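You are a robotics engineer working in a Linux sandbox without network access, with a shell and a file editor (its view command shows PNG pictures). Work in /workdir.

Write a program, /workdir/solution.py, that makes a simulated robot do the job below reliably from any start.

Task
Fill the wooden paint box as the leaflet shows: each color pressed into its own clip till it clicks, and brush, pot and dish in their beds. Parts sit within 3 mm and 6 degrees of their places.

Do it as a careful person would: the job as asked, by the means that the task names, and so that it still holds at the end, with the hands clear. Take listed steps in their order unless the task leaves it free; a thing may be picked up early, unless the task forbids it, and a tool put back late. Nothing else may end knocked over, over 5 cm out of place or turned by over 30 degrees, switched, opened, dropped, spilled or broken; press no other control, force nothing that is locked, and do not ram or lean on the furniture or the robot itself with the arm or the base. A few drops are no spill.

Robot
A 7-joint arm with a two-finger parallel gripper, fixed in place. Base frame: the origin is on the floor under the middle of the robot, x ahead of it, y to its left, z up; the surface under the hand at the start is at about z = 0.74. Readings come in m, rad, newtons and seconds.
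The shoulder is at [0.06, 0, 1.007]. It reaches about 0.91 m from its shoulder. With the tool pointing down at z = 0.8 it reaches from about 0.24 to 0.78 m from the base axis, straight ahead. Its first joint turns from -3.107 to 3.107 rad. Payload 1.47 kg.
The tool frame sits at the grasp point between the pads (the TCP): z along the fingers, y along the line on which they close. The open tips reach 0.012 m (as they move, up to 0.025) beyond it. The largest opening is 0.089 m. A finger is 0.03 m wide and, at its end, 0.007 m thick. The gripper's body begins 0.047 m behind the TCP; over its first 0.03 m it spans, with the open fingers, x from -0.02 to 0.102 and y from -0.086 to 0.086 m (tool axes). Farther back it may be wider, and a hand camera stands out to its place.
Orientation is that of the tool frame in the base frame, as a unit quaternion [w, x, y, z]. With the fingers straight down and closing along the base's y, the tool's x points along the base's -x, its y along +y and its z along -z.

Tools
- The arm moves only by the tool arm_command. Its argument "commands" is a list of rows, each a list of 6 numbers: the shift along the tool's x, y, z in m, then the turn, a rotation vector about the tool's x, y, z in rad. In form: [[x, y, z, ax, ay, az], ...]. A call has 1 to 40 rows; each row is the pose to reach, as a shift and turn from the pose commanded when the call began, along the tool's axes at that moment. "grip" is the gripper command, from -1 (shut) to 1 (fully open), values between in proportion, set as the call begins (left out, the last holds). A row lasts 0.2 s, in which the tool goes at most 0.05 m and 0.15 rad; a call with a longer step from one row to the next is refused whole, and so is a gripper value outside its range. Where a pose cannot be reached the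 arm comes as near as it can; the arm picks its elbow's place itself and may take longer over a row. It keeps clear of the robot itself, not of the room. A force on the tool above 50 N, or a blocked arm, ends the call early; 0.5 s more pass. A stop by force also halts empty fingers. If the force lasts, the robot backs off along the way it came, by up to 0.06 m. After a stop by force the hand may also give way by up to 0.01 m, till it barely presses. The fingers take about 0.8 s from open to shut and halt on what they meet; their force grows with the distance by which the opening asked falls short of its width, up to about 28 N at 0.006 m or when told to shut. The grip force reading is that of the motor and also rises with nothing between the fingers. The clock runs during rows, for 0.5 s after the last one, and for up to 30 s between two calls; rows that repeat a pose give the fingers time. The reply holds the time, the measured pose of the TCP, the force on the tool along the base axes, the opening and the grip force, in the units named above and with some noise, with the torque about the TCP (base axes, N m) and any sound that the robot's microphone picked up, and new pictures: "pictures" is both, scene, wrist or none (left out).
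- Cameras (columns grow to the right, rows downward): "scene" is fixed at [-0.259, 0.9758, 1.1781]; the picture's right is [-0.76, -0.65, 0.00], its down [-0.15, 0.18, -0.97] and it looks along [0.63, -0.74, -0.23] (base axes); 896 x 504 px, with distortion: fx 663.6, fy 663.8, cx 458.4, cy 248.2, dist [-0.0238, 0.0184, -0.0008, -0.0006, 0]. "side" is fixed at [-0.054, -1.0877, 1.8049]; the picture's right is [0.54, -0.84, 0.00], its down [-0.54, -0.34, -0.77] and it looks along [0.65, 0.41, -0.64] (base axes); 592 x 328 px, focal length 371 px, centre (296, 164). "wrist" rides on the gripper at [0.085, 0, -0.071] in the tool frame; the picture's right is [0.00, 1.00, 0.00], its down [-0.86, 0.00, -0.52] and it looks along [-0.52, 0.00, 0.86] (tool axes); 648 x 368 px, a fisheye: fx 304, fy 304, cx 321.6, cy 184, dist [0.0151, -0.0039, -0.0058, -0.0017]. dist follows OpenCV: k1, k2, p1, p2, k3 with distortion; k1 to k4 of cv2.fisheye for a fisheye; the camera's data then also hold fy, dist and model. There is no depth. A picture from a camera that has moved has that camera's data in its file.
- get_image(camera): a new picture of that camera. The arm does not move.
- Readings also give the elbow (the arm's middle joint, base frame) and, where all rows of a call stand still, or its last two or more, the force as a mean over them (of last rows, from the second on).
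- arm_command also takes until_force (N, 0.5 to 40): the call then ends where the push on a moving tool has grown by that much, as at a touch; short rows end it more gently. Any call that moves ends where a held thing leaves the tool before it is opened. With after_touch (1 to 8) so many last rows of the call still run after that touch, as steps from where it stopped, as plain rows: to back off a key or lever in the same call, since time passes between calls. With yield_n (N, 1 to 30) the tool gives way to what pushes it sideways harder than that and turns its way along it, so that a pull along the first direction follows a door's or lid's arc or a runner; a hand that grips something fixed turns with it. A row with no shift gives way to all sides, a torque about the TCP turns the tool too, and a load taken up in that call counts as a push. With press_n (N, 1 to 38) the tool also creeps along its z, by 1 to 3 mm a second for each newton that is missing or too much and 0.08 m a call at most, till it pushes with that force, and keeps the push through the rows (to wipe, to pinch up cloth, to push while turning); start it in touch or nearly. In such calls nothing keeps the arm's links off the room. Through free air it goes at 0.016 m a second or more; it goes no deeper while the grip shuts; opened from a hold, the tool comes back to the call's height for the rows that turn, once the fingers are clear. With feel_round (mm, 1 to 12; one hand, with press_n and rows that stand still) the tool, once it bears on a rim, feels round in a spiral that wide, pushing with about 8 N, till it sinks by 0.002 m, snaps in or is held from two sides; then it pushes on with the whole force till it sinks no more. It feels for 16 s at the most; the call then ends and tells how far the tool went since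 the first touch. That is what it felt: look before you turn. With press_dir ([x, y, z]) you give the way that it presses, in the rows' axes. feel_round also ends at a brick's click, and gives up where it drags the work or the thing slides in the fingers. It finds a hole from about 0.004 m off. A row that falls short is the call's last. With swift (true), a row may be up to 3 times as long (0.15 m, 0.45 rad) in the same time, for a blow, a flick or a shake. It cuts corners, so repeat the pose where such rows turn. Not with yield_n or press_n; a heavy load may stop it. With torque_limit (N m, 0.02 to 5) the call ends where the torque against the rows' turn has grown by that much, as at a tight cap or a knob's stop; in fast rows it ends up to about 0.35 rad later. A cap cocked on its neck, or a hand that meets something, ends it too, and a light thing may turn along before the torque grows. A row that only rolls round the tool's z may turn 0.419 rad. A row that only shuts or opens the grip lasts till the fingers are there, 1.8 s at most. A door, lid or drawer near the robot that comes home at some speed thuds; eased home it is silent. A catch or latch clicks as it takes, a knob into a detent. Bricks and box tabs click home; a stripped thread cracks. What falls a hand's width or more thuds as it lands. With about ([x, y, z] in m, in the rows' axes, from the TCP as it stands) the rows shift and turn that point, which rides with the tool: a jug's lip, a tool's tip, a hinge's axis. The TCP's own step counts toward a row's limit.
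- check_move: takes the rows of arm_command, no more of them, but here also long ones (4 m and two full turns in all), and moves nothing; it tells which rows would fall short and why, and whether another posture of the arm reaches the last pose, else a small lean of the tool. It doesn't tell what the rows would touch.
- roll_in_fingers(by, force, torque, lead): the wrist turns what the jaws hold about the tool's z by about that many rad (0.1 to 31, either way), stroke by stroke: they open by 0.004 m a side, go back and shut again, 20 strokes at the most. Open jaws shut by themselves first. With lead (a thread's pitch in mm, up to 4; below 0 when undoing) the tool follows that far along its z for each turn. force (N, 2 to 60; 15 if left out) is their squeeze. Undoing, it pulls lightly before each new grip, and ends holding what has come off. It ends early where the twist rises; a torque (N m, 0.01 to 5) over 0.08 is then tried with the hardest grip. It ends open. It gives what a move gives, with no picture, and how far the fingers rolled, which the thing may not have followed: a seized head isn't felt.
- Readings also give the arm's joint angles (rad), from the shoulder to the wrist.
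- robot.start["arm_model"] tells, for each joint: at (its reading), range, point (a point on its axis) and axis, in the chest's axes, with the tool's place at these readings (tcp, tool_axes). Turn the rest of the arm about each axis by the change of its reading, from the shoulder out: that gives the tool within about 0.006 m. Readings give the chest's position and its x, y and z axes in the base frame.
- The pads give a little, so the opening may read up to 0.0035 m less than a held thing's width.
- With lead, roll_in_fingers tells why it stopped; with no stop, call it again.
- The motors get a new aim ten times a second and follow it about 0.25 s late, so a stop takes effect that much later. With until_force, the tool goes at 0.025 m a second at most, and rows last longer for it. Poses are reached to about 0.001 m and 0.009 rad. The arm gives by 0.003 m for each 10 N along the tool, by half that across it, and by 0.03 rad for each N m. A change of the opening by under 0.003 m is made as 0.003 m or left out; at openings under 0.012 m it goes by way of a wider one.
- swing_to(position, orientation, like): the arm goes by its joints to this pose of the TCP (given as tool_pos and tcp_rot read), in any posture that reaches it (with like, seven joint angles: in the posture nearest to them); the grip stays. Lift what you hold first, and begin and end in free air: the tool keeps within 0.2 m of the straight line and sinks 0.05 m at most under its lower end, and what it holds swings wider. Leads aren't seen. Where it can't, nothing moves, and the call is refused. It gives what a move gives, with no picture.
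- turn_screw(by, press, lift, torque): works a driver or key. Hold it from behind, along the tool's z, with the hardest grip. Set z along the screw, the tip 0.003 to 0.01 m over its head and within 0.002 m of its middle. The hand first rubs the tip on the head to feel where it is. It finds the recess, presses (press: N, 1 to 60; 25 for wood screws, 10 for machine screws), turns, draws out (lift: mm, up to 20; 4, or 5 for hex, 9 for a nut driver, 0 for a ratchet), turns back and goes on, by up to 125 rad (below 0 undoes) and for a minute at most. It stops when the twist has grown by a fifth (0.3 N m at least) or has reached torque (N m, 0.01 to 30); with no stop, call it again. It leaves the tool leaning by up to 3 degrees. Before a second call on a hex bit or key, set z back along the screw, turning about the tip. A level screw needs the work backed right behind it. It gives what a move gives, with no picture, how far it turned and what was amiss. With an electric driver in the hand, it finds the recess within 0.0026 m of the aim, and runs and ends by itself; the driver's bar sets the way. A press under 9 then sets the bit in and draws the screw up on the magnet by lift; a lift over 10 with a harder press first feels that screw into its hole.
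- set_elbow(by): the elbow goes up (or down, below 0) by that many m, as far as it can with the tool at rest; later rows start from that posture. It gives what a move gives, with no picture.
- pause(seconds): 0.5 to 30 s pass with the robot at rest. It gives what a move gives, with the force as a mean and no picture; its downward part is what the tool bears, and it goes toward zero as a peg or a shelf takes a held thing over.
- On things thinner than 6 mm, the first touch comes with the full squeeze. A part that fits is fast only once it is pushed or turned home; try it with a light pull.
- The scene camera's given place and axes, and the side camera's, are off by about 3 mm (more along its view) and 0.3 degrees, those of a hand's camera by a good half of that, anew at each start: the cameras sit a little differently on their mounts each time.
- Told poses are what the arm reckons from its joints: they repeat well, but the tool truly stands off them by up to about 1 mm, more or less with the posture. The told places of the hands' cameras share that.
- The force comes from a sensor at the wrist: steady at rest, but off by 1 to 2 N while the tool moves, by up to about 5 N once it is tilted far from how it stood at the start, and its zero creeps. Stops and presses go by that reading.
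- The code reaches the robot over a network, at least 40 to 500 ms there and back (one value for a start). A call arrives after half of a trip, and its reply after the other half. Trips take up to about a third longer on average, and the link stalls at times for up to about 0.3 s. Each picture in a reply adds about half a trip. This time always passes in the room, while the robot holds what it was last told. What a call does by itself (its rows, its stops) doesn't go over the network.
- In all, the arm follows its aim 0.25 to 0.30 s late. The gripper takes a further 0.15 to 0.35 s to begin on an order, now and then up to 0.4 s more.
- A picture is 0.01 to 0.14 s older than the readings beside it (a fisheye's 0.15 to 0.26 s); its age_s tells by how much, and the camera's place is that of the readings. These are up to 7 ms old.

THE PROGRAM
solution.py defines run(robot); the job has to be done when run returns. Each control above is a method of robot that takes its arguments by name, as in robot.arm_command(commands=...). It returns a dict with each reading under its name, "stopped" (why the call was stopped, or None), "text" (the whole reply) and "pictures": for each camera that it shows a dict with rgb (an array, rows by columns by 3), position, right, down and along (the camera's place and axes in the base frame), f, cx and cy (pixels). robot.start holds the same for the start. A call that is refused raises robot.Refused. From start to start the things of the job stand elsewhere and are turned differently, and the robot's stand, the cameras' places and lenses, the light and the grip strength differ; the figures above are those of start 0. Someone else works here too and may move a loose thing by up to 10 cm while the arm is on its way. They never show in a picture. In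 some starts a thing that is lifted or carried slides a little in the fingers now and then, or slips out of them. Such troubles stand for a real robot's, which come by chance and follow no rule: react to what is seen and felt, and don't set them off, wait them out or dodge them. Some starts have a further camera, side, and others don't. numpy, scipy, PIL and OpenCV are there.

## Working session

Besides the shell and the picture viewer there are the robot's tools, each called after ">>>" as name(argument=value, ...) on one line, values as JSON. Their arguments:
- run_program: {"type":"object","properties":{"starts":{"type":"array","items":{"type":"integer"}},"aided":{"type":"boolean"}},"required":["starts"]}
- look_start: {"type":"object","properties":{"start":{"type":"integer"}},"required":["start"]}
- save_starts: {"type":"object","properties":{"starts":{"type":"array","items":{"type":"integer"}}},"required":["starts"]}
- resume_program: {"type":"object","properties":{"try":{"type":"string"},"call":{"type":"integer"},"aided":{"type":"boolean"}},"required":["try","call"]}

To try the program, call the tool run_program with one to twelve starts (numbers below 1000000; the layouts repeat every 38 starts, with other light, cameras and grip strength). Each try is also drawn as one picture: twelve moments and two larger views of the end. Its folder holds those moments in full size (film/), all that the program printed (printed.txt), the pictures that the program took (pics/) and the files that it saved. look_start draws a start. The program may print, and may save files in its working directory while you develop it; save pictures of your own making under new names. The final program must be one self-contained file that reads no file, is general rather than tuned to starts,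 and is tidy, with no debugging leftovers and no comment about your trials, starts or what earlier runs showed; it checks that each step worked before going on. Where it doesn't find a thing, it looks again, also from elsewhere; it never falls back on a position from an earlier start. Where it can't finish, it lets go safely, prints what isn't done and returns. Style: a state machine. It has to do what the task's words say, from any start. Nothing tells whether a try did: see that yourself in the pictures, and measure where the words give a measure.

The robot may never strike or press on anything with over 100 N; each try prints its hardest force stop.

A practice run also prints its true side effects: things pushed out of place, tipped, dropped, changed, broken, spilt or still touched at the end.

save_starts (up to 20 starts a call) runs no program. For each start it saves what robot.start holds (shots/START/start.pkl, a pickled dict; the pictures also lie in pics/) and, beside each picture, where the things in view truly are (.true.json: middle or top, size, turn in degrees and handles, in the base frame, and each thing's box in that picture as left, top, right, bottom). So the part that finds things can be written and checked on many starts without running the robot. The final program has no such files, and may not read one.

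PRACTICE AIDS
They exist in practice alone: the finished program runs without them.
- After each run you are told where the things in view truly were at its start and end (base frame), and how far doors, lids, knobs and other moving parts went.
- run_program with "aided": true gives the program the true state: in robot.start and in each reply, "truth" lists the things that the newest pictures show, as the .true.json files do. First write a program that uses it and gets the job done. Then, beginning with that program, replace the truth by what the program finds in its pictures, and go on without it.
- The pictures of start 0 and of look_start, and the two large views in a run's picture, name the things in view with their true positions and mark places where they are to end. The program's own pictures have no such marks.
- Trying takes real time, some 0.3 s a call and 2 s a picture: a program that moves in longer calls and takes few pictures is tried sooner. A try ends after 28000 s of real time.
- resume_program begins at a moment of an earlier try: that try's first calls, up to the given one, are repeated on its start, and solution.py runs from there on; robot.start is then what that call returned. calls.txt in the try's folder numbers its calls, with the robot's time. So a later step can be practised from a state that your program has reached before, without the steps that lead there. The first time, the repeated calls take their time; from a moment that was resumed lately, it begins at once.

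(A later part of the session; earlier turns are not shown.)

```bash
cd /workdir; cat src/d_world.py src/d2_sight.py
```

```text
# ---------------------------------------------------------------- the table and what stands on it

def kind_of(name):
    return name if name in HALF_SIZES else "pan"


def height_of(kind, axes):
    """How far the middle of a thing lies over its lowest point."""
    half, upward = HALF_SIZES[kind], np.abs(axes[..., 2, :])
    if kind == "brush":
        return half[0] * upward[..., 0] + half[1]
    if kind == "pan":
        return upward @ half
    return half[0] * np.hypot(upward[..., 0], upward[..., 1]) + half[2] * upward[..., 2]


def body_points(kind):
    half = HALF_SIZES[kind]
    if kind in ("dish", "pot"):
        return np.vstack([circle(half[0], side * half[2], 12) for side in (1, -1)])
    return block_points(-half, half, 0.012)


def block_distance(points, pose, half):
    """Signed distance of points from a block."""
    beyond = np.abs((points - pose[:3, 3]) @ pose[:3, :3]) - half
    return np.linalg.norm(np.maximum(beyond, 0), axis=-1) + np.minimum(beyond.max(axis=-1), 0)


def within(points, pose, half):
    return (np.abs(((points - pose[:3, 3]) @ pose[:3, :3])[..., :2]) < half[:2]).all(axis=-1)


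@dataclass(eq=False)
class Thing:
    """A loose part. Its look names the outline that fits it; a pan has a tint once its paint has been seen."""
    look: str
    pose: np.ndarray
    tint: np.ndarray = None

    @property
    def kind(self):
        return kind_of(self.look)

    @property
    def position(self):
        return self.pose[:3, 3]

    @property
    def tilt(self):
        return angle_between(self.pose[:3, 2], UP)


@dataclass
class World:
    box: np.ndarray
    mat: np.ndarray
    loose: list = field(default_factory=list)
    seated: list = field(default_factory=list)
    doubts: list = field(default_factory=list)

    @property
    def mat_height(self):
        return self.mat[2, 3]

    def on_mat(self, points, margin=0.0):
        return within(points, self.mat, MAT_HALF - margin)

    def in_box(self, points, margin=0.0):
        return within(points, self.box, BOX_HALF - margin)

    def by_leaflet(self, points):
        return within(points, self.mat @ make_pose((0, MAT_HALF[1] + 0.192, 0)), np.array([LEAFLET_HALF[0] + 0.01, 0.2]))

    def ground(self, points):
        return self.mat_height + np.where(self.in_box(points), BOX_FLOOR, np.where(self.on_mat(points), 0, -MAT_THICKNESS))

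    def levels_near(self, point, size):
        """The heights on which a thing of this size may rest near the point."""
        around = point + circle(size, 0, 12)
        heights = set(self.ground(around).round(5))
        if self.in_box(point, -0.01):
            heights |= {self.mat_height + CLIP_TOP, self.mat_height + BOX_FLOOR + 2 * HALF_SIZES["pan"][2]}
        if any(block_distance(point, *rest) < size for rest in self.rests()):
            heights.add(self.mat_height + REST_HALF[2])
        return sorted(heights)

    def leans_near(self, point, size):
        """How a thing may lean near the point, off the mat's edge or on the box, as (turn, heights of its foot)."""
        if self.in_box(point, -size):
            return [(0.45 * level(k * np.pi / 4), self.levels_near(point, size)) for k in range(8)]
        offset = (point - self.mat[:3, 3]) @ self.mat[:3, :3]
        return [(angle * np.cross(UP, np.sign(offset[axis]) * self.mat[:3, axis]), [self.mat_height - MAT_THICKNESS])
                for axis in (0, 1) if -0.006 < abs(offset[axis]) - MAT_HALF[axis] < size for angle in (0.35, 0.52)]

    def place_of(self, name):
        return self.box @ make_pose((*PLACES[name], BOX_FLOOR + HALF_SIZES[kind_of(name)][2]))

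    def named(self, name):
        """The loose thing that goes by this name, or None. Pans share out the colors that are still missing."""
        things = [thing for thing in self.loose if thing.kind == kind_of(name)]
        if name not in COLORS:
            return things[-1] if things else None
        missing = [color for color in COLORS if color not in self.seated]
        costs = np.full((len(missing), len(things) + len(missing)), 0.7)
        for (row, color), (column, thing) in itertools.product(enumerate(missing), enumerate(things)):
            costs[row, column] = 0.6 if thing.tint is None else tint_gap(thing.tint, color)
        column = linear_sum_assignment(costs)[1][missing.index(name)]
        return things[column] if column < len(things) else None

    def rests(self):
        return [(self.mat @ make_pose((*place, 0)), REST_HALF) for place in REST_PLACES]

    def kit(self, without=None):
        """The seated and the loose things, as (pose, half size) blocks."""
        return ([(self.place_of(name), HALF_SIZES[kind_of(name)]) for name in self.seated]
                + [(thing.pose, HALF_SIZES[thing.kind]) for thing in self.loose if thing is not without])

    def parts(self, without=None):
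        return self.rests() + self.kit(without)

    def explains(self, point, margin):
        """Whether something known stands at this point of the table."""
        column = point + np.arange(-0.02, 0.02, 0.004)[:, None] * UP
        return any(block_distance(column, *part).min() < margin for part in self.parts())

    def furniture(self):
        """The box, the leaflet on its easel and the room beside the table."""
        foot = make_pose((0, MAT_HALF[1] - 0.004, -MAT_THICKNESS), turn((-LEAFLET_LEAN, 0, 0)))
        blocks = [(self.mat @ foot @ make_pose((0, 0.1, LEAFLET_HALF[1])), np.insert(LEAFLET_HALF, 1, 0.1) + 0.004),
                  (self.mat @ make_pose((MAT_HALF[0] + 0.43, 0, 0)), np.array([0.2, 2, 0.25])),
                  (self.box, np.r_[BOX_HALF, CLIP_TOP])]
        for axis, side in itertools.product((0, 1), (1, -1)):
            middle, half = np.zeros(3), np.r_[BOX_HALF, BOX_HEIGHT]
            middle[axis], half[axis] = side * (BOX_HALF[axis] - BOX_WALL / 2), BOX_WALL / 2
            blocks.append((self.box @ make_pose(middle), half))
        return blocks

    def obstacles(self, without=None):
        table = (self.mat @ make_pose((0, 0, -MAT_THICKNESS - 0.1)), np.array([2, 2, 0.1]))
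        mat = (self.mat @ make_pose((0, 0, -0.1)), np.r_[MAT_HALF, 0.1])
        return [table, mat] + self.furniture() + self.parts(without)

    def room(self, tools, opening, load=None):
        """How near the hand, with the points of a load in it, comes to anything at these tool poses."""
        groups = [hand_points(opening), fingertip_points(opening)] + ([] if load is None else [load])
        return min(clearance(tools, points, self.obstacles()).min() for points in groups)

    def route(self, start, goal, opening, load=None):
        """Tool poses from start to goal, by way of higher and nearer ones where the direct line is blocked."""
        def via(tool, rise, pull):
            return shifted(tool, rise * UP - pull * level(azimuth(tool[:3, 3])) * (np.hypot(*tool[:2, 3]) > 0.55))

        detours = [(0, 0), (0.03, 0), (0.03, 0.05), (0.07, 0), (0.06, 0.1), (0.12, 0.1), (0.12, 0.2)]
        ways = []
        for rise, pull in detours:
            stops = [start, via(start, rise, pull), via(goal, rise, pull), goal] if rise else [start, goal]
            pairs = list(zip(stops, stops[1:]))
            fine = np.array([pose for a, b in pairs for pose in line_between(a, b, 0.015)])
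            room, in_reach = self.room(fine, opening, load), reachable(fine, 0.15).mean()
            ways.append(((room > 0.003, in_reach, min(room, 0.012)), pairs))
            if in_reach == 1 and room > 0.012:
                break
        (clear, _, _), pairs = max(ways, key=lambda way: way[0])
        if not clear:
            raise Setback("no clear way there")
        return [pose for a, b in pairs for pose in line_between(a, b)]

    def viewpoint(self, target, heading, distance=0.1635, leans=(0, 10, 20, 30, 40, -10)):
        """A tool pose whose camera looks at the target from about this side, leaning outward only as far as it must."""
        for aside, lean, farther in itertools.product((0, 0.45, -0.45, 0.9, -0.9), np.radians(leans), (0, 0.025)):
            axes = pointing_down(heading + aside)
            tool = make_pose(target - axes @ (CAMERA_PLACE + (distance + farther) * CAMERA_AXIS), axes)
            tool = turned_about(tool, target, lean * level(azimuth(target) - np.pi / 2))
            if twist_allowed(tool) and reachable(tool) and self.room([tool], FULL_OPENING) > 0.014:
                return tool
        return None


def tint_gap(tint, color):
    """How unlike a paint color this tint is; strong tints vary more."""
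    wanted = np.array(TINTS[color])
    return np.linalg.norm(tint - wanted) / (1 + 0.5 * np.linalg.norm(wanted))


def clearance(tools, points, blocks):
    """For each tool pose, the least distance of these tool-frame points from the blocks, up to 5 cm."""
    cloud = apply(np.asarray(tools), points)
    middles = cloud.mean(axis=-2)
    size = np.linalg.norm(points - points.mean(axis=0), axis=1).max()
    least = np.full(cloud.shape[:-2], 0.05)
    for pose, half in blocks:
        near = block_distance(middles, pose, half) < size + 0.05
        if near.any():
            least[near] = np.minimum(least[near], block_distance(cloud[near], pose, half).min(axis=-1))
    return least


# ---------------------------------------------------------------- finding the box and the mat

def overhead_grid(frame, half, step):
    """A level grid of points round a frame's origin, with rows along its x axis."""
    xs, ys = (np.arange(-round(size / step), round(size / step) + 1) * step for size in half)
    return apply(frame, np.stack(np.broadcast_arrays(*np.meshgrid(xs, ys), 0.0), axis=-1))


def match_rectangle(views, height, cue, half, border, step=0.004, least=-np.inf):
    """The level rectangle inside which a cue stands out most against its border, with its y axis pointing away."""
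    grid = overhead_grid(make_pose((0.55, 0, height)), (0.5, 0.85), step)
    pixels = [view.project(grid) for view in views]
    seen = np.array([view.sees(place) for view, place in zip(views, pixels)])
    colors = np.array([view.colors(place) for view, place in zip(views, pixels)])
    strength = np.sum(seen * np.maximum(cues_of(colors) @ cue, least), axis=0) / np.maximum(seen.sum(axis=0), 1)
    strength = np.where(seen.any(axis=0), strength, strength[seen.any(axis=0)].mean())
    best = (-np.inf, None)
    for heading in np.radians(np.arange(-180, 0, 3)):
        local = np.abs(overhead_grid(make_pose(axes=turn(-heading * UP)), [np.hypot(*half) + 2 * border] * 2, step))
        beyond = (local[..., :2] - half).max(axis=-1)
        inside, outside = beyond < 0, (beyond >= 0) & (beyond < border)
        response = cv2.filter2D(strength, -1, inside / inside.sum() - outside / outside.sum())
        if response.max() > best[0]:
            best = (response.max(), make_pose(grid.reshape(-1, 3)[response.argmax()], turn(heading * UP)))
    return best[1]


def find_box(view, mat_height):
    """The box's pose from one picture, or None."""
    box = match_rectangle([view], mat_height + CLIP_TOP, WHITE, BOX_HALF - BOX_WALL, BOX_WALL)
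    box = refine([view], shifted(box, -CLIP_TOP * UP), OUTLINES["box"], FLAT, (8, 5, 3, 2))
    return box if quality([view], box, OUTLINES["box"]) > 0.45 else None


def line_up(view, box):
    """Corrects the box's heading and its place across its length, from a picture that looks along it."""
    def place(values, _):
        return box @ make_pose((0, values[0], 0), turn(values[1] * UP))

    long_sides = OUTLINES["box"][np.abs(OUTLINES["box"][:, 1, 1]) < 1e-9]
    box = place(adjust(place, (0.002, 0.02), [view], long_sides, (4, 3, 2)), view)
    return box if quality([view], box, long_sides) > 0.6 else None


def find_mat(views, mat_height):
    mat = match_rectangle(views, mat_height, PURPLE, MAT_HALF, 0.03)
    return refine(views, mat, OUTLINES["mat"], FLAT, (10, 6, 3))


def balance(view, box):
    """Sets the camera's gains so that the floor of the box looks white."""
    pixels = view.project(overhead_grid(shifted(box, BOX_FLOOR * UP), BOX_HALF - 0.015, 0.004))
    white = np.median(view.colors(pixels)[view.sees(pixels)], axis=0)
    view.camera.gains = view.camera.gains * white.mean() / white


def calibrate(views, box):
    """Corrects the camera's mount so that all views agree on a box whose height is known. Returns the box."""
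    def place(values, view):
        return view.pose @ np.linalg.inv(nudged(np.eye(4), values[6:])) @ np.linalg.inv(view.pose) @ nudged(box, values)

    values = adjust(place, FLAT + (0.002,) * 3 + (0.004,) * 3, views, OUTLINES["box"], (10, 6, 3, 2, 2))
    views[0].camera.mount = views[0].camera.mount @ nudged(np.eye(4), values[6:])
    return nudged(box, values)
```

```bash
cd /workdir; cat src/d3_things.py src/d3b_tumbled.py
```

```text
# ---------------------------------------------------------------- finding the loose things

def chroma(colors):
    logs = np.log(colors + 12)
    return logs[..., (0, 2)] - logs[..., 1:2]


def oddness(views, world, grid):
    """For each point of a level grid, how unlike the mat and the table it looks in the views that show it best."""
    total, weights = np.zeros((2,) + grid.shape[:2])
    surfaces = ((world.on_mat(grid, 0.01) & ~world.in_box(grid, -0.01), world.on_mat(grid, -0.025)),
                (~world.on_mat(grid, -0.01) & ~world.by_leaflet(grid), ~world.on_mat(grid, 0.015)))
    for view in views:
        pixels = view.project(grid)
        steepness = unit(view.position - grid)[..., 2]
        seen = view.sees(pixels) & (steepness > 0.6)
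        tints = chroma(cv2.GaussianBlur(view.colors(pixels), (0, 0), 1.0))
        unlike = np.full(grid.shape[:2], 8.0)
        for core, extent in surfaces:
            plain = tints[seen & core]
            if len(plain) > 300:
                usual = np.median(plain, axis=0)
                distances = np.linalg.norm(plain - usual, axis=1)
                scatter = np.cov(plain[distances < np.percentile(distances, 85)].T) + np.eye(2) * 0.015 ** 2
                scaled = (tints[extent] - usual) @ np.linalg.cholesky(np.linalg.inv(scatter))
                unlike[extent] = np.minimum(unlike[extent], np.linalg.norm(scaled, axis=-1))
        total += seen * steepness ** 10 * unlike
        weights += seen * steepness ** 10
    return total / (weights + 1e-9)


def spots(views, world, half):
    """Places round the box where something lies."""
    grid = overhead_grid(world.mat @ make_pose((0, -0.1, 0.011)), half, 0.002)
    return blobs(grid, (oddness(views, world, grid) > 4.5) & ~world.in_box(grid, -0.004) & ~world.by_leaflet(grid))


def changes(before, after, world):
    """Places in the box that look different in two pictures, each given with the box's pose at its time."""
    local = overhead_grid(make_pose(BOX_HEIGHT * UP), BOX_HALF, 0.002)
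    logs, seen = [], True
    for view, box in (before, after):
        pixels = view.project(apply(box, local))
        logs.append(np.log(view.colors(pixels) + 12))
        seen = seen & view.sees(pixels)
    difference = logs[1] - logs[0]
    difference = np.abs(difference - np.median(difference[seen], axis=0)).max(axis=-1)
    return blobs(apply(world.box, local), seen & (difference > 0.1))


def blobs(grid, odd):
    """The middles of the patches in a mask over a grid, the plainest first."""
    crowd, found = cv2.GaussianBlur(odd.astype(np.float32), (0, 0), 4), []
    while crowd.max() > 0.4 and len(found) < 45:
        row, column = np.unravel_index(crowd.argmax(), crowd.shape)
        found.append(grid[row, column])
        cv2.circle(crowd, (int(column), int(row)), 11, 0, -1)
    return found


def resting_ways(world, look, near):
    """The ways in which a pan, the dish or the pot may lie near a place, as (axes, heights of what it lies on)."""
    def spun(axes, span):
        return [turn(np.radians(heading) * UP) @ axes for heading in range(0, span, 12)]

    size = HALF_SIZES[kind_of(look)].max() + 0.006
    on_side, on_end = turn((0, np.pi / 2, 0)), turn((np.pi / 2, 0, 0))
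    if look in ("dish", "pot"):
        upright, fallen = [np.eye(3)], spun(on_side, 360) + [turn((np.pi, 0, 0))]
    else:
        span = 180 if look == "blank" else 360
        upright, fallen = spun(np.eye(3), 180), spun(on_side, span) + spun(on_end, span)
    levels = world.levels_near(near, size / 2)
    ways = [(axes, levels) for axes in upright + fallen]
    for lean, levels in world.leans_near(near, size):
        ways += [(turn(lean) @ axes, levels) for axes in upright]
    return ways


def search(views, look, near, radius, ways):
    """The thing near a place, lying in about one of these ways, whose outline fits the pictures best."""
    outline, kind = OUTLINES[look], kind_of(look)
    offsets = overhead_grid(np.eye(4), (radius, radius), 0.0018).reshape(-1, 3)
    offsets = offsets[np.linalg.norm(offsets, axis=1) < radius + 0.001]
    guesses = []
    for axes, levels in ways:
        pose = make_pose(near + height_of(kind, axes) * UP, axes)
        shifts = np.vstack([offsets + (height - near[2]) * UP for height in levels])
        merits = merit(*support(views, pose, outline[::2], shifts, 1.3))
        guesses.append((merits.max(), shifted(pose, shifts[merits.argmax()])))
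    guesses.sort(key=lambda guess: -guess[0])
    return best_of(views, [fitted(views, look, pose) for _, pose in guesses[:5]])


def fitted(views, look, pose, reaches=(4, 3, 2, 2)):
    """Refines a guess. One picture alone says too little about height and lean to change them much."""
    spreads = FREE if len(views) > 1 else FLAT if np.abs(pose[2, :3]).max() > 0.999 else LEANING
    return Thing(look, refine(views, pose, OUTLINES[look], spreads, reaches))


def best_of(views, things):
    return max(things, key=lambda thing: merit(*support(views, thing.pose, OUTLINES[thing.look]))[0])


def read_tint(views, pan):
    """The tint of a pan's paint, or None where no picture shows the paint."""
    middle, normal = apply(pan.pose, PAINT_HALF[None] * UP)[0], pan.pose[:3, 2]
    tints = []
    for view in views:
        paint = view.project(overhead_grid(shifted(pan.pose, middle - pan.position), (0.005, 0.009), 0.002))
        border = view.project(apply(pan.pose, patch(rectangle(PAINT_HALF + 0.0006, 0.008), WHITE)[:, 0]))
        if (normal @ unit(view.position - middle) > 0.25 and view.sees(paint).all()
                and quality([view], pan.pose, PAINTS[pan.look]) > 0.35):
            color = np.median(view.colors(paint).reshape(-1, 3), axis=0)
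            white = np.percentile(view.colors(border).mean(axis=-1), 70)
            tints.append([*chroma(color), np.log((color.mean() + 12) / (white + 12)) + 0.3 * (1 - normal[2])])
    return np.mean(tints, axis=0) if tints else None


def paint_evidence(views, pan):
    """How strongly the pictures speak for paint on a pan's top face; zero for a colored one where none shows it.

    White paint differs from a pan's bottom only by the dark groove round it.
    """
    if pan.look == "pan":
        return merit(*support(views, pan.pose, PAINTS["pan"], slack=0.8))[0]
    rings = apply(pan.pose, PAINTS["white"][:, 0] * np.array([[[0.6, 0.6, 1.04]], [[1, 1, 1.04]]]))
    depths = [-np.diff(np.log(view.colors(view.project(rings)) + 12).mean(axis=(1, 2)))[0] for view in views
              if pan.pose[:3, 2] @ unit(view.position - pan.position) > 0.35 and view.sees(view.project(rings)).all()]
    return 1000 * (np.mean(depths or [0]) - 0.07)


def paint_side(views, pan):
    """Decides which of its two broad faces a pan has its paint on."""
    flipped = pan.pose @ make_pose(axes=turn((0, np.pi, 0)))
    pan = max((Thing(look, pose) for look in PAINTS for pose in (pan.pose, flipped)), key=lambda way: paint_evidence(views, way))
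    pan.tint = read_tint(views, pan)
    return pan


def search_pan(views, world, near, radius):
    """Looks for a pan by its paint, else as a plain block whose paint is white or turned away."""
    pan = search(views, "pan", near, radius, resting_ways(world, "pan", near))
    if quality(views, pan.pose, PAINTS["pan"]) < 0.75:
        block = search(views, "blank", near, radius, resting_ways(world, "blank", near)).pose
        ways = itertools.product(PAINTS, (block, block @ make_pose(axes=turn((0, np.pi, 0)))))
        return paint_side(views, best_of(views, [pan] + [fitted(views, look, pose, (2, 2)) for look, pose in ways]))
    pan.tint = read_tint(views, pan)
    return pan


def slid_to_marks(views, pose):
    """The brush's long edges say nothing about its place along itself, so that is found by its band and its ends."""
    poses = [pose @ make_pose((slide, 0, 0)) for slide in np.arange(-0.04, 0.04, 0.0005)]
    return max(poses, key=lambda pose: merit(*support(views, pose, BRUSH_MARKS))[0])


def search_brush(views, world, near, radius, heading):
    levels = world.levels_near(near, HALF_SIZES["brush"][0])
    ways = [(turn((heading + aside) * UP) @ turn((0, dip, 0)), levels)
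            for aside in np.radians(np.arange(-4, 5, 2)) for dip in (0, -0.05, 0.05, -0.1, 0.1)]
    brush = fitted(views, "brush", slid_to_marks(views, search(views, "brush", near, radius, ways).pose))
    along = brush.pose[:3, 0]
    across = unit(np.cross(UP, along))
    brush.pose[:3, :3] = np.column_stack([along, across, np.cross(along, across)])
    return brush


def settled(views, world, thing, outline):
    """Where a thing lies flat on the ground, fits it again with that knowledge."""
    ups = thing.pose[:3, :3].T * np.sign(thing.pose[2, :3, None])
    up = ups[np.argmax(ups[:, 2])]
    pose = turned_about(thing.pose, thing.position, swing(up, UP))
    height = world.ground(thing.position) + height_of(thing.kind, pose[:3, :3])
    if angle_between(up, UP) < (0.025 if thing.kind == "brush" else 0.14) and abs(height - pose[2, 3]) < 0.004:
        thing.pose = refine(views, pose, outline, LEVEL, (2, 2))
        thing.pose[2, 3] = height
    return thing


def confirmed(views, world, thing):
    """The thing, if every picture bears it out; else None."""
    outline = OUTLINES[thing.look]
    shares = [quality([view], thing.pose, outline) for view in views]
    return settled(views, world, thing, outline) if min(shares) > 0.4 and np.mean(shares) > 0.6 else None


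def recognise(views, world, place):
    """The pan, dish or pot that these pictures show near a place, or None."""
    options = [search_pan(views, world, place, 0.01)]
    if options[0].look == "white" or quality(views, options[0].pose, PAINTS["pan"]) < 0.75:
        options += [search(views, kind, place, 0.02, resting_ways(world, kind, place)) for kind in ("dish", "pot")]
    options = [thing for thing in options if not overlaps(world, thing.kind, [thing.pose])[0]]
    thing = confirmed(views, world, best_of(views, options)) if options else None
    if thing is None:
        return None
    amid_edges = world.in_box(thing.position, -0.02)
    return None if amid_edges and quality(views, thing.pose, SHAPES[thing.kind]) < WHOLE_SHAPE else thing


def views_of(views, point, size=0.02):
    """The two views that show a place best."""
    showing = [view for view in views if view.sees(view.project(point + circle(size, 0, 8))).all()]
    return sorted(showing, key=lambda view: np.linalg.norm(view.position - point))[:2]


def has_blue_handle(view, brush):
    pixels = view.project(apply(brush.pose, np.linspace((-0.07, 0, 0), (0.015, 0, 0), 20)))
    red, blue = chroma(view.colors(pixels)).T
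    return np.mean(view.sees(pixels) & (blue - red > 0.25)) > 0.5


def find_brush(views, world):
    """Finds the brush by its blue handle, on the ground or on top of the pans."""
    handle_half = np.array([(HALF_SIZES["brush"][0] + BRUSH_BAND[0]) / 2, 0.006])
    offset, found = HALF_SIZES["brush"][0] - handle_half[0], []
    for height in (0.008, 0.034):
        handle = match_rectangle(views, world.mat_height + height, BLUE, handle_half, 0.01, 0.002, least=0)
        for view in views_of(views, handle[:3, 3], 0.03):
            ways = [search_brush([view], world, handle[:3, 3] + offset * level(heading), 0.012, heading)
                    for heading in heading_of(handle[:3, 0]) + np.array([0, np.pi])]
            brush = confirmed([view], world, best_of([view], ways))
            found += [brush] if brush and has_blue_handle(view, brush) else []
    return best_of(views, found) if found else None


def discover(views, world, places, spacing):
    """Adds the plainly colored pans at these places to the world; other places become doubts, this far apart."""
    for place in places:
        if world.explains(place, 0.008) or any(np.linalg.norm(place - doubt) < spacing for doubt in world.doubts):
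            continue
        for view in views_of(views, place):
            pan = search([view], "pan", place, 0.01, resting_ways(world, "pan", place))
            pan.tint = read_tint([view], pan)
            if (pan.tint is not None and quality([view], pan.pose, PAINTS["pan"]) > 0.65 and pan.tilt < FALLEN
                    and confirmed([view], world, pan) and not world.explains(pan.position, 0.002)):
                world.loose.append(pan)
                break
        else:
            world.doubts.append(place)
    world.doubts = [doubt for doubt in world.doubts if not world.explains(doubt, 0.008)]


def finger_play(view, opening):
    """How far both fingers stand aside from the tool's middle, from the outer edges of their dark tips."""
    ticks, depths = np.arange(-0.0045, 0.0045, 0.0001), tip_reach(opening) - np.arange(0.005, 0.013, 0.001)
    edges = []
    for side in (1, -1):
        points = np.stack(np.broadcast_arrays(0.015, side * (opening / 2 + 0.007) + ticks, depths[:, None]), axis=-1)
        profile = np.sqrt(view.colors(view.project(apply(view.tool, points))).mean(axis=-1)).mean(axis=0)
        rise = side * (profile[8:] - profile[:-8])
        first = np.flatnonzero(rise >= min(0.6 * rise.max(), rise.max()))[0 if side > 0 else -1]
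        near = np.abs(np.arange(len(rise)) - first) < 10
        edges.append(np.average(ticks[4:-4], weights=np.maximum(near * (rise - 0.7 * rise[near].max()), 1e-9)))
    return np.mean(edges)


def seen_in_hand(view, thing, held, opening):
    """A thing's pose in the hand as the picture shows it, or None where it has slid too far.

    Of a pan only the paint's near edge shows well in the shadow of the hand; the fingers tell the rest.
    """
    outline, spreads, limit = OUTLINES[thing.look], (0.003, 0.002), 0.005
    if thing.kind == "brush":
        held = np.linalg.inv(view.tool) @ slid_to_marks([view], view.tool @ held)
    if thing.kind == "pan":
        held = shifted(held, (0, finger_play(view, opening) - held[1, 3], 0))
        near_edge = apply(held, PAINTS["pan"][:, 0])[:, 0] > held[0, 3] + 0.009
        outline, spreads, limit = PAINTS["pan"][near_edge], (0.003, 0), 0.003
    slide = adjust(lambda values, _: view.tool @ shifted(held, (*values, 0)), spreads, [view], outline, (7, 4, 2, 2))
    held = shifted(held, (*slide, 0))
    shown = thing.look == "white" or quality([view], view.tool @ held, outline) > 0.3
    return held if shown and abs(slide[0]) < limit else None


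def sits_right(views, world, name):
    """Whether the pictures show the named thing in its place, well within 3 mm and 6 degrees."""
    place = world.place_of(name)
    look = "pan" if name in COLORS[1:] else name
    outline = PAINTS.get(look, OUTLINES[look])
    guess = slid_to_marks(views, place) if name == "brush" else place
    pose = refine(views, guess, outline, FLAT, (2, 2) if name == "white" else (7, 4, 2, 2))
    askew = 0 if name in ("dish", "pot") else angle_between(pose[:3, 0], place[:3, 0])
    shown = quality(views, pose, outline) > (0.35 if name == "pot" else 0.52)
    return shown and np.linalg.norm((pose - place)[:3, 3]) < 0.0026 and askew < 0.09


# ---------------------------------------------------------------- finding a thing that has tumbled into any pose

def edge_maps(view):
    """At half size, how clearly an edge passes each pixel, for each of eight directions across it."""
    logs = np.log(view.image + 20)
    right, down = (cv2.Sobel(logs, -1, *order, scale=1 / 8) for order in ((1, 0), (0, 1)))
    slopes = np.array([np.abs(right * np.cos(angle) + down * np.sin(angle)).mean(axis=-1) for angle in np.arange(8) * np.pi / 8])
    clear = np.tanh(np.maximum(slopes - np.roll(slopes, 4, axis=0), 0) / 0.025)
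    maps = [cv2.GaussianBlur(cv2.dilate(layer, np.ones((3, 3))), (0, 0), 1.0) for layer in clear]
    return ((np.array(maps) - 0.5) * view.free)[:, ::2, ::2].astype(np.float32)


def all_attitudes(kind, count=180):
    """Axes for every way in which a thing can be turned, but for those that look alike."""
    heights, arounds = np.linspace(-1, 1, count), np.arange(count) * np.pi * (3 - np.sqrt(5))
    ups = np.array([np.sqrt(1 - height ** 2) * level(around) + height * UP for height, around in zip(heights, arounds)])
    if kind != "pan":
        return [turn(swing(UP, up)) for up in ups[1:]] + [turn((np.pi, 0, 0))]
    ups = np.vstack([ups[(ups[:, 1] > 0) & (ups[:, 2] > 0)], np.eye(3)])
    return [turn(heading * UP) @ turn(swing(up, UP)) for up in ups for heading in np.radians(np.arange(0, 360, 15))]


def overlaps(world, kind, poses):
    """Whether a thing at these poses would stand inside one that is already known."""
    core = np.vstack([0.7 * body_points(kind), np.zeros(3)])
    return clearance(poses, core, world.kit()) < 0


def tumbled_guesses(views, world, kind, near, radius=0.024, span=32):
    """The best place near a point for each attitude of a thing, as (score, pose), the best first."""
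    windows = [sliding_window_view(np.pad(edge_maps(view), ((0, 0), (span, span), (span, span))), (2 * span + 1,) * 2, (1, 2))
               for view in views]
    levels = world.levels_near(near, radius)
    feet = np.arange(levels[0], levels[-1] + 0.002, 0.0027)
    foot = near * (1, 1, 0) + feet.mean() * UP
    shifts = np.vstack([overhead_grid(make_pose((height - foot[2]) * UP), (radius, radius), 0.0015).reshape(-1, 3) for height in feet])
    middle = foot + HALF_SIZES[kind].mean() * UP
    cells = [np.clip(np.round((view.project(middle + shifts) - view.project(middle)) / 2).astype(int) + span, 0, 2 * span)
             for view in views]
    guesses = []
    for axes in all_attitudes(kind):
        pose, scores = make_pose(foot + height_of(kind, axes) * UP, axes), np.zeros(len(shifts))
        for view, window, cell in zip(views, windows, cells):
            _, pixels, normals = view.trace(pose, SHAPES[kind])
            columns, rows = np.clip(np.round(pixels / 2).astype(int), 0, np.array(window.shape[2:0:-1]) - 1).T
            directions = np.round(np.arctan2(normals[:, 1], normals[:, 0]) * 8 / np.pi).astype(int) % 8
            scores += np.tensordot(np.linalg.norm(normals, axis=1), window[directions, rows, columns], 1)[cell[:, 1], cell[:, 0]]
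        guesses.append((scores.max(), shifted(pose, shifts[scores.argmax()])))
    return sorted(guesses, key=lambda guess: -guess[0])


def search_tumbled(views, world, kind, near):
    """A thing of this kind in any pose near a point, found by its edges alone; or None."""
    shape = SHAPES[kind]
    guesses = np.array([pose for _, pose in tumbled_guesses(views, world, kind, near)])
    poses = [refine(views, pose, shape, FREE) for pose in guesses[~overlaps(world, kind, guesses)][:25]]
    poses = [pose for pose in poses if not overlaps(world, kind, [pose])[0]]
    pose = max(poses, key=lambda pose: merit(*support(views, pose, shape))[0], default=None)
    if pose is None or quality(views, pose, shape) < WHOLE_SHAPE:
        return None
    thing = settled(views, world, Thing(kind, pose), shape)
    return paint_side(views, thing) if kind == "pan" else thing
```

```bash
cd /workdir; cat src/d4_grasp.py; cat src/z_dev.py src/z_drop.py
```

```text
# ---------------------------------------------------------------- planning how to take and set down a thing

# The plain grasp, with which a thing fits its place: how far the tips reach below its middle, and how far the
# fingers stand aside so that they pass the pan that is already in the next clip.
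PLAIN_SINK = {"pan": 0.001, "brush": 0.003, "dish": -0.001, "pot": -0.005}
PLAIN_ASIDE = {"pan": 0.004, "brush": 0.0, "dish": 0.0, "pot": 0.0}
APPROACH, LEAST_GAP = 0.035, 0.0008
# How far the fingers open beyond a thing's width, where there is room and where there is little.
WIDE_PLAY, NARROW_PLAY = 0.011, 0.005
# How deep in the pads a thing must lie. The round brush can also be pinched just short of its widest line.
FIRM_CONTACT, PINCH_CONTACT = 0.0018, -0.0048


@dataclass
class Grasp:
    """Where the tool closes on a thing, how wide that is, how far the fingers open, and whence they come."""
    tool: np.ndarray
    width: float
    plain: bool
    firm: bool
    opening: float = FULL_OPENING

    @property
    def retreat(self):
        closing, along = self.tool[:3, 1], self.tool[:3, 2]
        return APPROACH * unit(unit(UP - closing[2] * closing) - along)


def closing_lines(thing):
    """The directions in which the fingers may close on a thing, with its width there and a cost."""
    axes, half = thing.pose[:3, :3], HALF_SIZES[thing.kind]
    if thing.kind == "pan":
        lines = [(axes[:, axis], 2 * half[axis], cost) for axis, cost in ((1, 0), (0, 0.15), (2, 3))]
    elif thing.kind == "brush":
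        lines = [(axes @ turn((roll, 0, 0))[:, 1], 2 * half[1], abs(roll)) for roll in np.radians(np.arange(-36, 37, 4))]
    else:
        lines = [(axes @ level(heading), 2 * half[0], 0) for heading in np.radians(np.arange(0, 180, 15))]
    return [(side * line, width, cost + abs(line[2])) for line, width, cost in lines if abs(line[2]) < 0.6
            for side in (1, -1)]


def squared_up(held, kind):
    """A thing's pose in the tool frame once the closing pads have centred and aligned it."""
    pivot = held[:3, 3]
    if kind == "pan":
        face = held[:3, np.argmax(np.abs(held[1, :3]))]
        spin = swing(face, (0, np.sign(face[1]), 0))
    else:
        axis = held[:3, 0 if kind == "brush" else 2]
        spin = swing(axis, axis * (1, 0, 1))
        if kind == "brush":
            pivot = pivot + axis * (axis @ ((0, 0, tip_reach(0)) - pivot))
    return shifted(turned_about(held, pivot, spin), (0, -pivot[1], 0))


def pad_contact(thing, tools, closing, width):
    """For each tool pose, how deep inside the pads' borders the best-held point of a thing's flank lies."""
    half = HALF_SIZES[thing.kind]
    if thing.kind == "pan":
        reach = (half - 0.003) * (np.abs(closing @ thing.pose[:3, :3]) < 0.5)
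    else:
        reach = (half - 0.003) * ((1, 0, 0) if thing.kind == "brush" else (0, 0, 1))
    held = apply(np.linalg.inv(tools) @ thing.pose, np.unique(block_points(-reach, reach, 0.002), axis=0))
    return np.minimum(0.015 - np.abs(held[..., 0]), tip_reach(width) - held[..., 2]).max(axis=-1)


def grasp_choices(thing):
    """Grasps within the arm's reach whose fingers stay over the ground, each with its cost, the cheapest first."""
    is_brush, choices = thing.kind == "brush", []
    offsets = (0, 0.02, -0.02, 0.04, -0.04, 0.058, -0.058) if is_brush else (0, 0.005, -0.005, 0.01, -0.01)
    pitch, raised, offset = np.array(list(itertools.product(
        np.radians(np.arange(-60, 61, 10)), (0, -0.004, 0.002, 0.004, 0.006, 0.009), offsets))).T
    floor = thing.position[2] - height_of(thing.kind, thing.pose[:3, :3]) + 1.3 * LEAST_GAP
    for closing, width, cost in closing_lines(thing):
        square = thing.tilt < 0.14 and cost < 0.1
        along = turn(pitch[:, None] * closing) @ (-thing.pose[:3, 2] if square else unit(closing[2] * closing - UP))
        across = np.cross(closing, along)
        slide = offset[:, None] * (thing.pose[:3, 0] if is_brush else across) + PLAIN_ASIDE[thing.kind] * across
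        places = thing.position + slide + (PLAIN_SINK[thing.kind] - raised - tip_reach(width))[:, None] * along
        tools = make_pose(places, np.stack(np.broadcast_arrays(across, closing, along), axis=-1))
        dip = np.maximum(floor - apply(tools, fingertip_points(width + NARROW_PLAY))[..., 2].min(axis=-1), 0)
        tools = shifted(tools, dip[:, None] * along / along[:, 2:])
        contact = pad_contact(thing, tools, closing, width)
        plain = square & (pitch == 0) & (raised == 0) & (np.abs(offset) < (0.03 if is_brush else 0.001))
        costs = (cost + ~plain + np.abs(pitch) + 10 * np.abs(offset)
                 + 150 * np.maximum(0.006 - contact, 0) + 600 * np.maximum(FIRM_CONTACT - contact, 0))
        holds = (contact > (PINCH_CONTACT if is_brush else FIRM_CONTACT)) & ((dip == 0) | (raised == 0))
        for k in np.flatnonzero(reachable(tools) & holds):
            choices.append((costs[k], Grasp(tools[k], width, plain[k], contact[k] > FIRM_CONTACT)))
    return sorted(choices, key=lambda choice: choice[0])


def grasps(world, thing, choices, failed):
    """Yields the choices that keep clear of everything else, the best first. Those like a failed one come late."""
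    waiting = []
    for cost, grasp in choices:
        while waiting and waiting[0][0] <= cost:
            yield waiting.pop(0)[1]
        twist = lean_and_twist(grasp.tool)[1]
        cost += 0.03 * abs(twist + np.pi / 2) + 1.5 * sum(alike(grasp.tool, other) for other in failed)
        cost += passage_cost(world, thing, grasp) if abs(twist) < MAX_TWIST else np.inf
        if cost < np.inf:
            waiting = sorted(waiting + [(cost, grasp)], key=lambda pair: pair[0])
    yield from (grasp for _, grasp in waiting)


def alike(tool, other):
    return np.linalg.norm(tool[:3, 3] - other[:3, 3]) < 0.02 and np.abs(tool - other)[:3, :3].max() < 0.3


def passage_cost(world, thing, grasp):
    """What the narrowness of a grasp's way in costs, infinite where it is blocked. Fits the opening to the room."""
    others = world.obstacles(without=thing)
    way = [shifted(grasp.tool, share * grasp.retreat) for share in (0, 0.3, 0.6, 1)]
    if not reachable(way[-1]) or clearance(way[:1], fingertip_points(grasp.width), others)[0] < LEAST_GAP:
        return np.inf
    for play, cost in ((WIDE_PLAY, 0), (NARROW_PLAY, 0.4)):
        grasp.opening = grasp.width + play
        gap = min(clearance(way, fingertip_points(opening), others).min() for opening in (grasp.width, grasp.opening))
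        blocks = others + [(thing.pose, HALF_SIZES[thing.kind])]
        if gap > LEAST_GAP and clearance(way, hand_points(grasp.opening), blocks).min() > 0.006:
            return cost + 300 * max(0.0028 - gap, 0)
    return np.inf


def release_attitudes(thing, held, width, righting):
    """Tool attitudes over level ground from which a held thing settles upright, or on its side if it was upside down.

    Without righting, it settles on whichever face is lowest. Each attitude comes with the TCP's height at
    the first touch. The fingers close along the base's y.
    """
    load = apply(held, body_points(thing.kind))
    upward = held[:3, 0 if abs(held[1, 2]) > 0.5 else 2]
    upright = np.arctan2(upward[0], -upward[2])
    if thing.kind == "brush":
        pitches = [np.arctan(held[2, 0] / held[0, 0])]
    elif not righting:
        pitches = [wrap(4 * upright) / 4]
    elif abs(held[1, 2]) > 0.5:
        pitches = []
    else:
        shortfalls = (0, 0.26, 0.5) + (np.pi / 2, np.pi / 2 + 0.2) * int(thing.tilt > 2.0)
        pitches = [upright - np.sign(upright) * short for short in shortfalls]
    attitudes = []
    for pitch in pitches:
        axes = pointing_down(0) @ turn((0, pitch, 0))
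        foot, tips, hand = (-(points @ axes[2]).min() for points in (load, fingertip_points(width), hand_points(width)))
        if abs(pitch) < 1.15 and tips < foot + 0.003 and hand < foot - 0.012:
            attitudes.append((axes, max(foot, tips)))
    return attitudes


def free_places(world, thing):
    """Level places with room round them, the handiest first."""
    grid = overhead_grid(world.mat @ make_pose((0, -0.08, 0)), (0.44, 0.24), 0.02).reshape(-1, 3)
    size = HALF_SIZES[thing.kind].max()
    blocks = world.furniture() + world.parts(without=thing) + [(make_pose(doubt), np.full(3, 0.02)) for doubt in world.doubts]
    room = np.min([block_distance(grid, *block) for block in blocks], axis=0) - size
    reach = np.linalg.norm((grid - SHOULDER)[:, :2], axis=1)
    even = world.on_mat(grid, size + 0.015) | ~world.on_mat(grid, -size - 0.025)
    costs = (np.linalg.norm(grid - thing.position, axis=1) + 8 * np.maximum(0.05 - room, 0)
             + 2 * np.maximum(np.abs(reach - 0.48) - 0.1, 0))
    grid[:, 2] = world.ground(grid)
    return [grid[k] for k in np.argsort(costs) if even[k] and room[k] > 0.012 and 0.3 < reach[k] < 0.66]


def plan_set_down(world, thing, held, width, tool, righting):
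    """The tool pose at which a held thing, or a finger, touches a free place; or None.

    What stays on its side is left facing across the arm, where the hand can best come at it.
    """
    load = apply(held, body_points(thing.kind))
    others = world.furniture() + world.parts(without=thing)
    for axes, height in release_attitudes(thing, held, width, righting):
        for place in free_places(world, thing)[:25]:
            goals = []
            for heading in np.radians(np.arange(0, 360, 20)):
                spun = turn(heading * UP) @ axes
                goal = make_pose(place + height * UP - (spun @ held[:3, 3]) * (1, 1, 0), spun)
                twist = lean_and_twist(goal)[1]
                if abs(twist) < MAX_TWIST - 0.4 and reachable(goal):
                    outward, top = level(azimuth(place)), spun @ held[:3, 2]
                    in_line = max(abs(top @ outward) - 0.6, 0) * (thing.kind != "brush")
                    goals.append((0.2 * abs(twist - lean_and_twist(tool)[1]) - spun[:, 2] @ outward + 6 * in_line, goal))
            for _, goal in sorted(goals, key=lambda pair: pair[0])[:6]:
                points = (load, fingertip_points(width + 0.012), hand_points(width + 0.012))
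                if min(clearance([goal], part, others)[0] for part in points) > 0.015:
                    return goal
    return None


def plan_grasp(world, thing, failed):
    """A plain grasp, else one with which the thing can be set down nearer upright or at least in the open, else None."""
    def held_by(grasp):
        return squared_up(np.linalg.inv(grasp.tool) @ thing.pose, thing.kind)

    choices = grasp_choices(thing)
    for righting in (True, False):
        useful = (choice for choice in choices if release_attitudes(thing, held_by(choice[1]), choice[1].width, righting))
        for grasp in itertools.islice(grasps(world, thing, useful, failed), 100):
            if grasp.plain or plan_set_down(world, thing, held_by(grasp), grasp.width, grasp.tool, righting) is not None:
                return grasp
    return None


# ---- DEV
import pickle
LOG=[]; PICS=[]
def _log(*a):
    LOG.append(' '.join(str(np.round(x,4).tolist()) if isinstance(x,(np.ndarray,np.floating,float)) else str(x) for x in a))
def _wrap(cls,name):
    f=getattr(cls,name)
    def g(self,*a,**k):
        _log('==',name,self.name,'t',self.arm.reply['time_s'],'call',CALLS[0])
        STATE[0]=name+' '+str(self.name)
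        try: return f(self,*a,**k)
        except Exception as e:
            _log('!!',repr(e),self.arm.reply['text'].replace('\n',' / ')[:400]); raise
        finally:
            if name in('inspect','clarify') :
                for t in ([self.thing] if name=='inspect' else self.world.loose):
                    if t: _log('   thing',t.look,t.position,'tilt',round(np.degrees(t.tilt)),t.tint,None if t.tint is None else min(COLORS,key=lambda c:tint_gap(t.tint,c)))
                if name=='clarify': _log('   doubts',np.array(self.world.doubts))
            if name=='take' and self.grasp: _log('   grasp',self.grasp.plain,self.grasp.width,self.grasp.opening,np.degrees(angle_between(self.grasp.tool[:3,2],-UP)).round(),'gap',self.arm.opening,None if self.held is None else self.held[:3,3])
            if name in('check_one','find_the_box') and self.world: _log('   box',self.world.box[:3,3],np.degrees(heading_of(self.world.box[:3,0])).round(2))
    g.__name__=name; setattr(cls,name,g)
STATE=['']; CALLS=[0]; JOB=[None]
for n in 'find_the_box survey clarify inspect take carry insert press lay_brush push_brush roll_brush make_room check_one set_down recover check_all finish go_home'.split(): _wrap(Job,n)
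_read=Arm.read
def read(self,reply):
    _read(self,reply); CALLS[0]+=1
    if STATE[0].split(' ')[0] in('insert','press','lay_brush','push_brush','roll_brush','set_down','take','find_the_box') or reply.get('stopped'):
        j=JOB[0]; rel=''
        if j and j.world and STATE[0].split(' ')[0] in('insert','lay_brush') and j.held is not None: rel=(((self.tool@j.held)[:3,3]-j.world.place_of(j.name)[:3,3])@j.world.box[:3,:3]*1e3).round(1)
        _log('     ',self.tool[:3,3],rel,'F',self.force.round(1),'gap',self.opening,(reply.get('stopped') or '')[:60],[l for l in reply['text'].splitlines() if l.startswith('heard')] or '')
Arm.read=read
_keu=Arm.keep_elbow_up
def keu(self):
    a=self.reply; _keu(self)
    if a is not self.reply: _log('   elbow',np.array(a['elbow']),np.array(self.reply['elbow']),np.array(a['joint angles']).round(1),np.array(self.reply['joint angles']).round(1),(np.array(a['tool_pos'])-self.reply['tool_pos'])*1e3,self.reply['time_s']-a['time_s'],self.reply['stopped'])
Arm.keep_elbow_up=keu
_view=Arm.view
def view(self):
    v=_view(self); p=dict(self.reply['pictures']['wrist']); p['rgb']=cv2.imencode('.png',p['rgb'])[1]
    j=JOB[0]
    PICS.append(dict(state=STATE[0],picture=p,tool=self.tool,opening=self.opening,truth=self.reply.get('truth'),mount=self.camera.mount,gains=self.camera.gains,box=j.world and j.world.box,mat=j.world and j.world.mat,held=j.held,seated=j.world and list(j.world.seated),joints=self.reply['joint angles']))
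    v.index=len(PICS)-1; _log('      pic',v.index)
    return v
Arm.view=view
_ho=seen_in_hand
def seen_in_hand(view,thing,held,opening):
    r=_ho(view,thing,held,opening)
    _log('   inhand',None if r is None else ((r-held)[:3,3]*1e3).round(2))
    return r
_sr=sits_right
def sits_right(views,world,name):
    place=world.place_of(name); look="pan" if name in COLORS[1:] else name; outline=PAINTS.get(look,OUTLINES[look])
    pose=refine(views,slid_to_marks(views,place) if name=='brush' else place,outline,FLAT,(2,2) if name=='white' else (7,4,2,2)); r=_sr(views,world,name)
    _log('   sits',name,r,((pose-place)[:3,3]@place[:3,:3]*1e3).round(1),np.degrees(angle_between(pose[:3,0],place[:3,0])).round(1),quality(views,pose,outline).round(2))
    return r
_st=search_tumbled
def search_tumbled(views,world,kind,near):
    r=_st(views,world,kind,near)
    _log('   tumbled',[v.index for v in views],kind,near,None if r is None else (r.look,r.position.round(4).tolist(),round(np.degrees(r.tilt)),float(quality(views,r.pose,SHAPES[kind]).round(2))))
    return r
_rc=recognise
def recognise(views,world,near):
    r=_rc(views,world,near)
    _log('   recognise',[v.index for v in views],near,None if r is None else (r.look,r.position.round(4).tolist(),round(np.degrees(r.tilt)),float(quality(views,r.pose,OUTLINES[r.look]).round(2))))
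    return r
def run(robot):
    import traceback
    JOB[0]=Job(robot)
    try: JOB[0].run()
    except Exception: print(traceback.format_exc()[-900:])
    print('t',JOB[0].arm.reply['time_s'],'pics',len(PICS),'calls',CALLS[0])
    open('log.txt','w').write('\n'.join(LOG)); pickle.dump(PICS,open('pics.pkl','wb'))

RNG=[None]; DROPPED=Counter(); _carry=Job.carry
DROP=dict.fromkeys(LEAFLET_ORDER,1); DROP.update(white=0,yellow=0,orange=0,pink=0,brush=2,dish=2,pot=2)
def carry(self):
    if RNG[0] is None: RNG[0]=np.random.default_rng(int(abs(self.world.box[:3,3]).sum()*1e7))
    rng=RNG[0]
    if DROPPED[self.name]>=DROP[self.name]: return _carry(self)
    DROPPED[self.name]+=1
    w=self.world; arm=self.arm
    spot=apply(w.box,np.array([[rng.uniform(-.13,.13),rng.uniform(-.08,.08),0]]))[0]
    d=level(rng.uniform(0,6.28))
    goal=shifted(self.seat(),(CARRY_HEIGHT-BOX_FLOOR+rng.uniform(0,.008))*UP+(spot-.02*d-w.place_of(self.name)[:3,3])*(1,1,0))
    g=turned_about(goal,goal[:3,3],rng.uniform(-.7,.7)*UP)
    self.go(g if twist_allowed(g) else goal)
    arm.send([shifted(arm.aim,k*0.045*d) for k in (1,2,3)],self.grasp.width+0.03)
    arm.set_opening(0.0)
    _log('   DROP',self.name,spot); print('DROP',self.name,end='; ')
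    raise Setback('')
carry.__name__='carry'; Job.carry=carry
_choose=Job.choose; SKIP=[]
def choose(self):
    r=_choose(self)
    if r==self.finish and self.name:
        print('GIVEN UP',self.name)
    return r
choose.__name__='choose'; Job.choose=choose
MAX_GRASPS=10; MAX_SURVEYS=2
```

```bash
cd /workdir; head -20 runs/023_start92/log.txt | cut -c1-600; grep -l "no way there" runs/*/printed.txt; grep -n -B12 -A6 "does not go in" runs/023_start92/log.txt | cut -c1-250
```

```text
== find_the_box None t 0.0 call 1
!! Refused('it found no way there; nothing moved') time_s: 0.0 / tool_pos: [0.4535, -0.0941, 1.0042] / tcp_rot: [0.0, 0.0, 1.0, 0.001] / contact_force: [0.0, 0.0, 0.0] / moment: [0.0, 0.0, 0.0] / finger_gap: 0.0888 / grasp_force: 0.2 / joint angles: [-1.728, -0.829, 1.117, 2.129, 0.73, 1.489, 2.283] / elbow: [0.1378, 0.1909, 1.2219] / chest position: [-0.0001, -0.0, 1.007] / chest axes: [[1.0, 0.0, 0.0], [0.0, 1.0, 0.0], [0.0, 0.0, 1.0]]
== recover None t 0.0 call 1
== find_the_box None t 0.0 call 1
      [0.4802, 0.0803, 1.0501]  F [-0.1, 0.1, -0.1] gap 0.0888  
      [0.4801, 0.08, 1.0503]  F [-0.1, 0.1, 0.0] gap 0.0888  
      pic 0
      [0.5551, -0.0792, 0.8257]  F [0.2, 0.2, -0.3] gap 0.0  
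      [0.5549, -0.0793, 0.785]  F [0.0, 0.2, 0.3] gap 0.0 stopped in row 23: the force on the tool changed by as much  
      [0.5541, -0.0794, 0.8252]  F [0.1, -0.1, -0.1] gap 0.0  
      [0.5833, -0.0222, 0.8372]  F [0.1, 0.1, -0.0] gap 0.0888  
      pic 1
      [0.6028, 0.0009, 0.8628]  F [-0.0, -0.2, -0.1] gap 0.0888  
      pic 2
      [0.5787, -0.0038, 0.8201]  F [-0.0, -0.2, -0.1] gap 0.0888  
      pic 3
      [0.5839, 0.0242, 0.8373]  F [0.2, -0.4, -0.3] gap 0.0888  
      pic 4
      [0.5744, 0.0019, 0.8421]  F [0.2, -0.0, -0.2] gap 0.0888  
      pic 5
runs/023_start92/printed.txt
139-      [0.6132, 0.0668, 0.8057] [0.1, -0.2, 13.7] F [0.8, -0.7, -0.3] gap 0.032  
140-      [0.6134, 0.0666, 0.8004] [0.3, -0.1, 8.4] F [0.7, -0.6, 0.1] gap 0.032  
141-      [0.6143, 0.0664, 0.7978] [0.5, 0.8, 5.8] F [0.4, -1.0, 0.3] gap 0.032 stopped in row 5: the force on the tool changed by as much a 
142-      [0.6137, 0.0668, 0.8104] [0.1, 0.2, 18.4] F [0.5, -0.6, -0.7] gap 0.032  
143-      [0.6139, 0.0668, 0.8053] [0.2, 0.5, 13.3] F [0.8, -1.0, -0.3] gap 0.032  
144-      [0.6138, 0.0669, 0.8006] [-0.0, 0.4, 8.6] F [0.5, -0.3, -0.3] gap 0.032  
145-      [0.6138, 0.0663, 0.7979] [0.6, 0.3, 5.9] F [-0.1, -0.6, 0.4] gap 0.032 stopped in row 5: the force on the tool changed by as much a 
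146-      [0.6136, 0.0665, 0.8103] [0.4, 0.1, 18.3] F [0.5, -0.7, -0.2] gap 0.032  
147-      [0.613, 0.0677, 0.8049] [-0.8, -0.5, 12.9] F [0.7, -0.5, -0.1] gap 0.032  
148-      [0.6136, 0.0666, 0.801] [0.3, 0.1, 9.0] F [0.6, -0.4, -0.3] gap 0.032  
149-      [0.6139, 0.066, 0.7973] [0.9, 0.4, 5.3] F [0.0, -1.0, -0.6] gap 0.032 stopped in row 5: the force on the tool changed by as much a 
150-      [0.6113, 0.0639, 0.7955] [2.7, -1.7, 3.6] F [-0.1, -1.2, 7.3] gap 0.032  
151:!! Setback('it does not go in') time_s: 266.2 / tool_pos: [0.6113, 0.0639, 0.7955] / tcp_rot: [0.01, -0.704, 0.71, -0.003] / contact_force: [-0.3, 2.5, 7.9] / mean force: [-0.12, -1.23, 7.31] / moment: [0.25, 0.09, 0.05] / finger_gap: 0.032 / gra
152-== recover yellow t 266.2 call 94
153-== go_home yellow t 266.2 call 94
154-      pic 38
155-== set_down yellow t 275.4 call 99
156-      [0.424, 0.1237, 0.8156]  F [0.4, -0.6, -0.1] gap 0.032  
157-      [0.4248, 0.1239, 0.7886]  F [0.5, -0.6, -0.3] gap 0.032  
--
249-      [0.5316, 0.3519, 0.779]  F [0.8, -0.6, 0.0] gap 0.0432  
250-      [0.532, 0.3515, 0.7795]  F [0.9, -0.6, -0.1] gap 0.032  
251-      [0.5313, 0.3517, 0.8244]  F [1.2, -0.6, -0.5] gap 0.032  
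252-   grasp True 0.032 0.043 0.0 gap 0.032 [-0.0045, 0.0, 0.0233]
253-== carry red t 421.1 call 166
254-      pic 53
255-   inhand [0.31, -0.4, 0.0]
256-== insert red t 430.2 call 168
257-      [0.6116, 0.0173, 0.8116] [-0.1, -0.2, 20.1] F [0.9, -0.5, 0.1] gap 0.032  
258-      [0.6117, 0.0173, 0.8051] [-0.2, 0.1, 13.6] F [0.7, -1.3, -0.2] gap 0.032  
259-      [0.612, 0.0173, 0.8008] [0.1, 0.4, 9.3] F [1.2, -0.6, 0.7] gap 0.032  
260-      [0.6117, 0.0172, 0.8007] [-0.0, 0.0, 9.2] F [0.3, -0.9, 0.6] gap 0.032 stopped in row 3: the force on the tool changed by as much a 
261:!! Setback('it does not go in') time_s: 434.6 / tool_pos: [0.6117, 0.0172, 0.8007] / tcp_rot: [-0.001, 0.709, -0.705, -0.003] / contact_force: [0.3, -0.9, 0.6] / moment: [0.13, 0.11, 0.0] / finger_gap: 0.032 / grasp_force: 27.8 / joint angles: [0
262-== recover red t 434.6 call 172
263-== go_home red t 434.6 call 172
264-      pic 54
265-== set_down red t 443.8 call 177
266-      [0.4232, 0.123, 0.8152]  F [1.0, -0.7, -0.2] gap 0.032  
267-      [0.4231, 0.1221, 0.7884]  F [1.0, -0.8, -0.1] gap 0.032  
```

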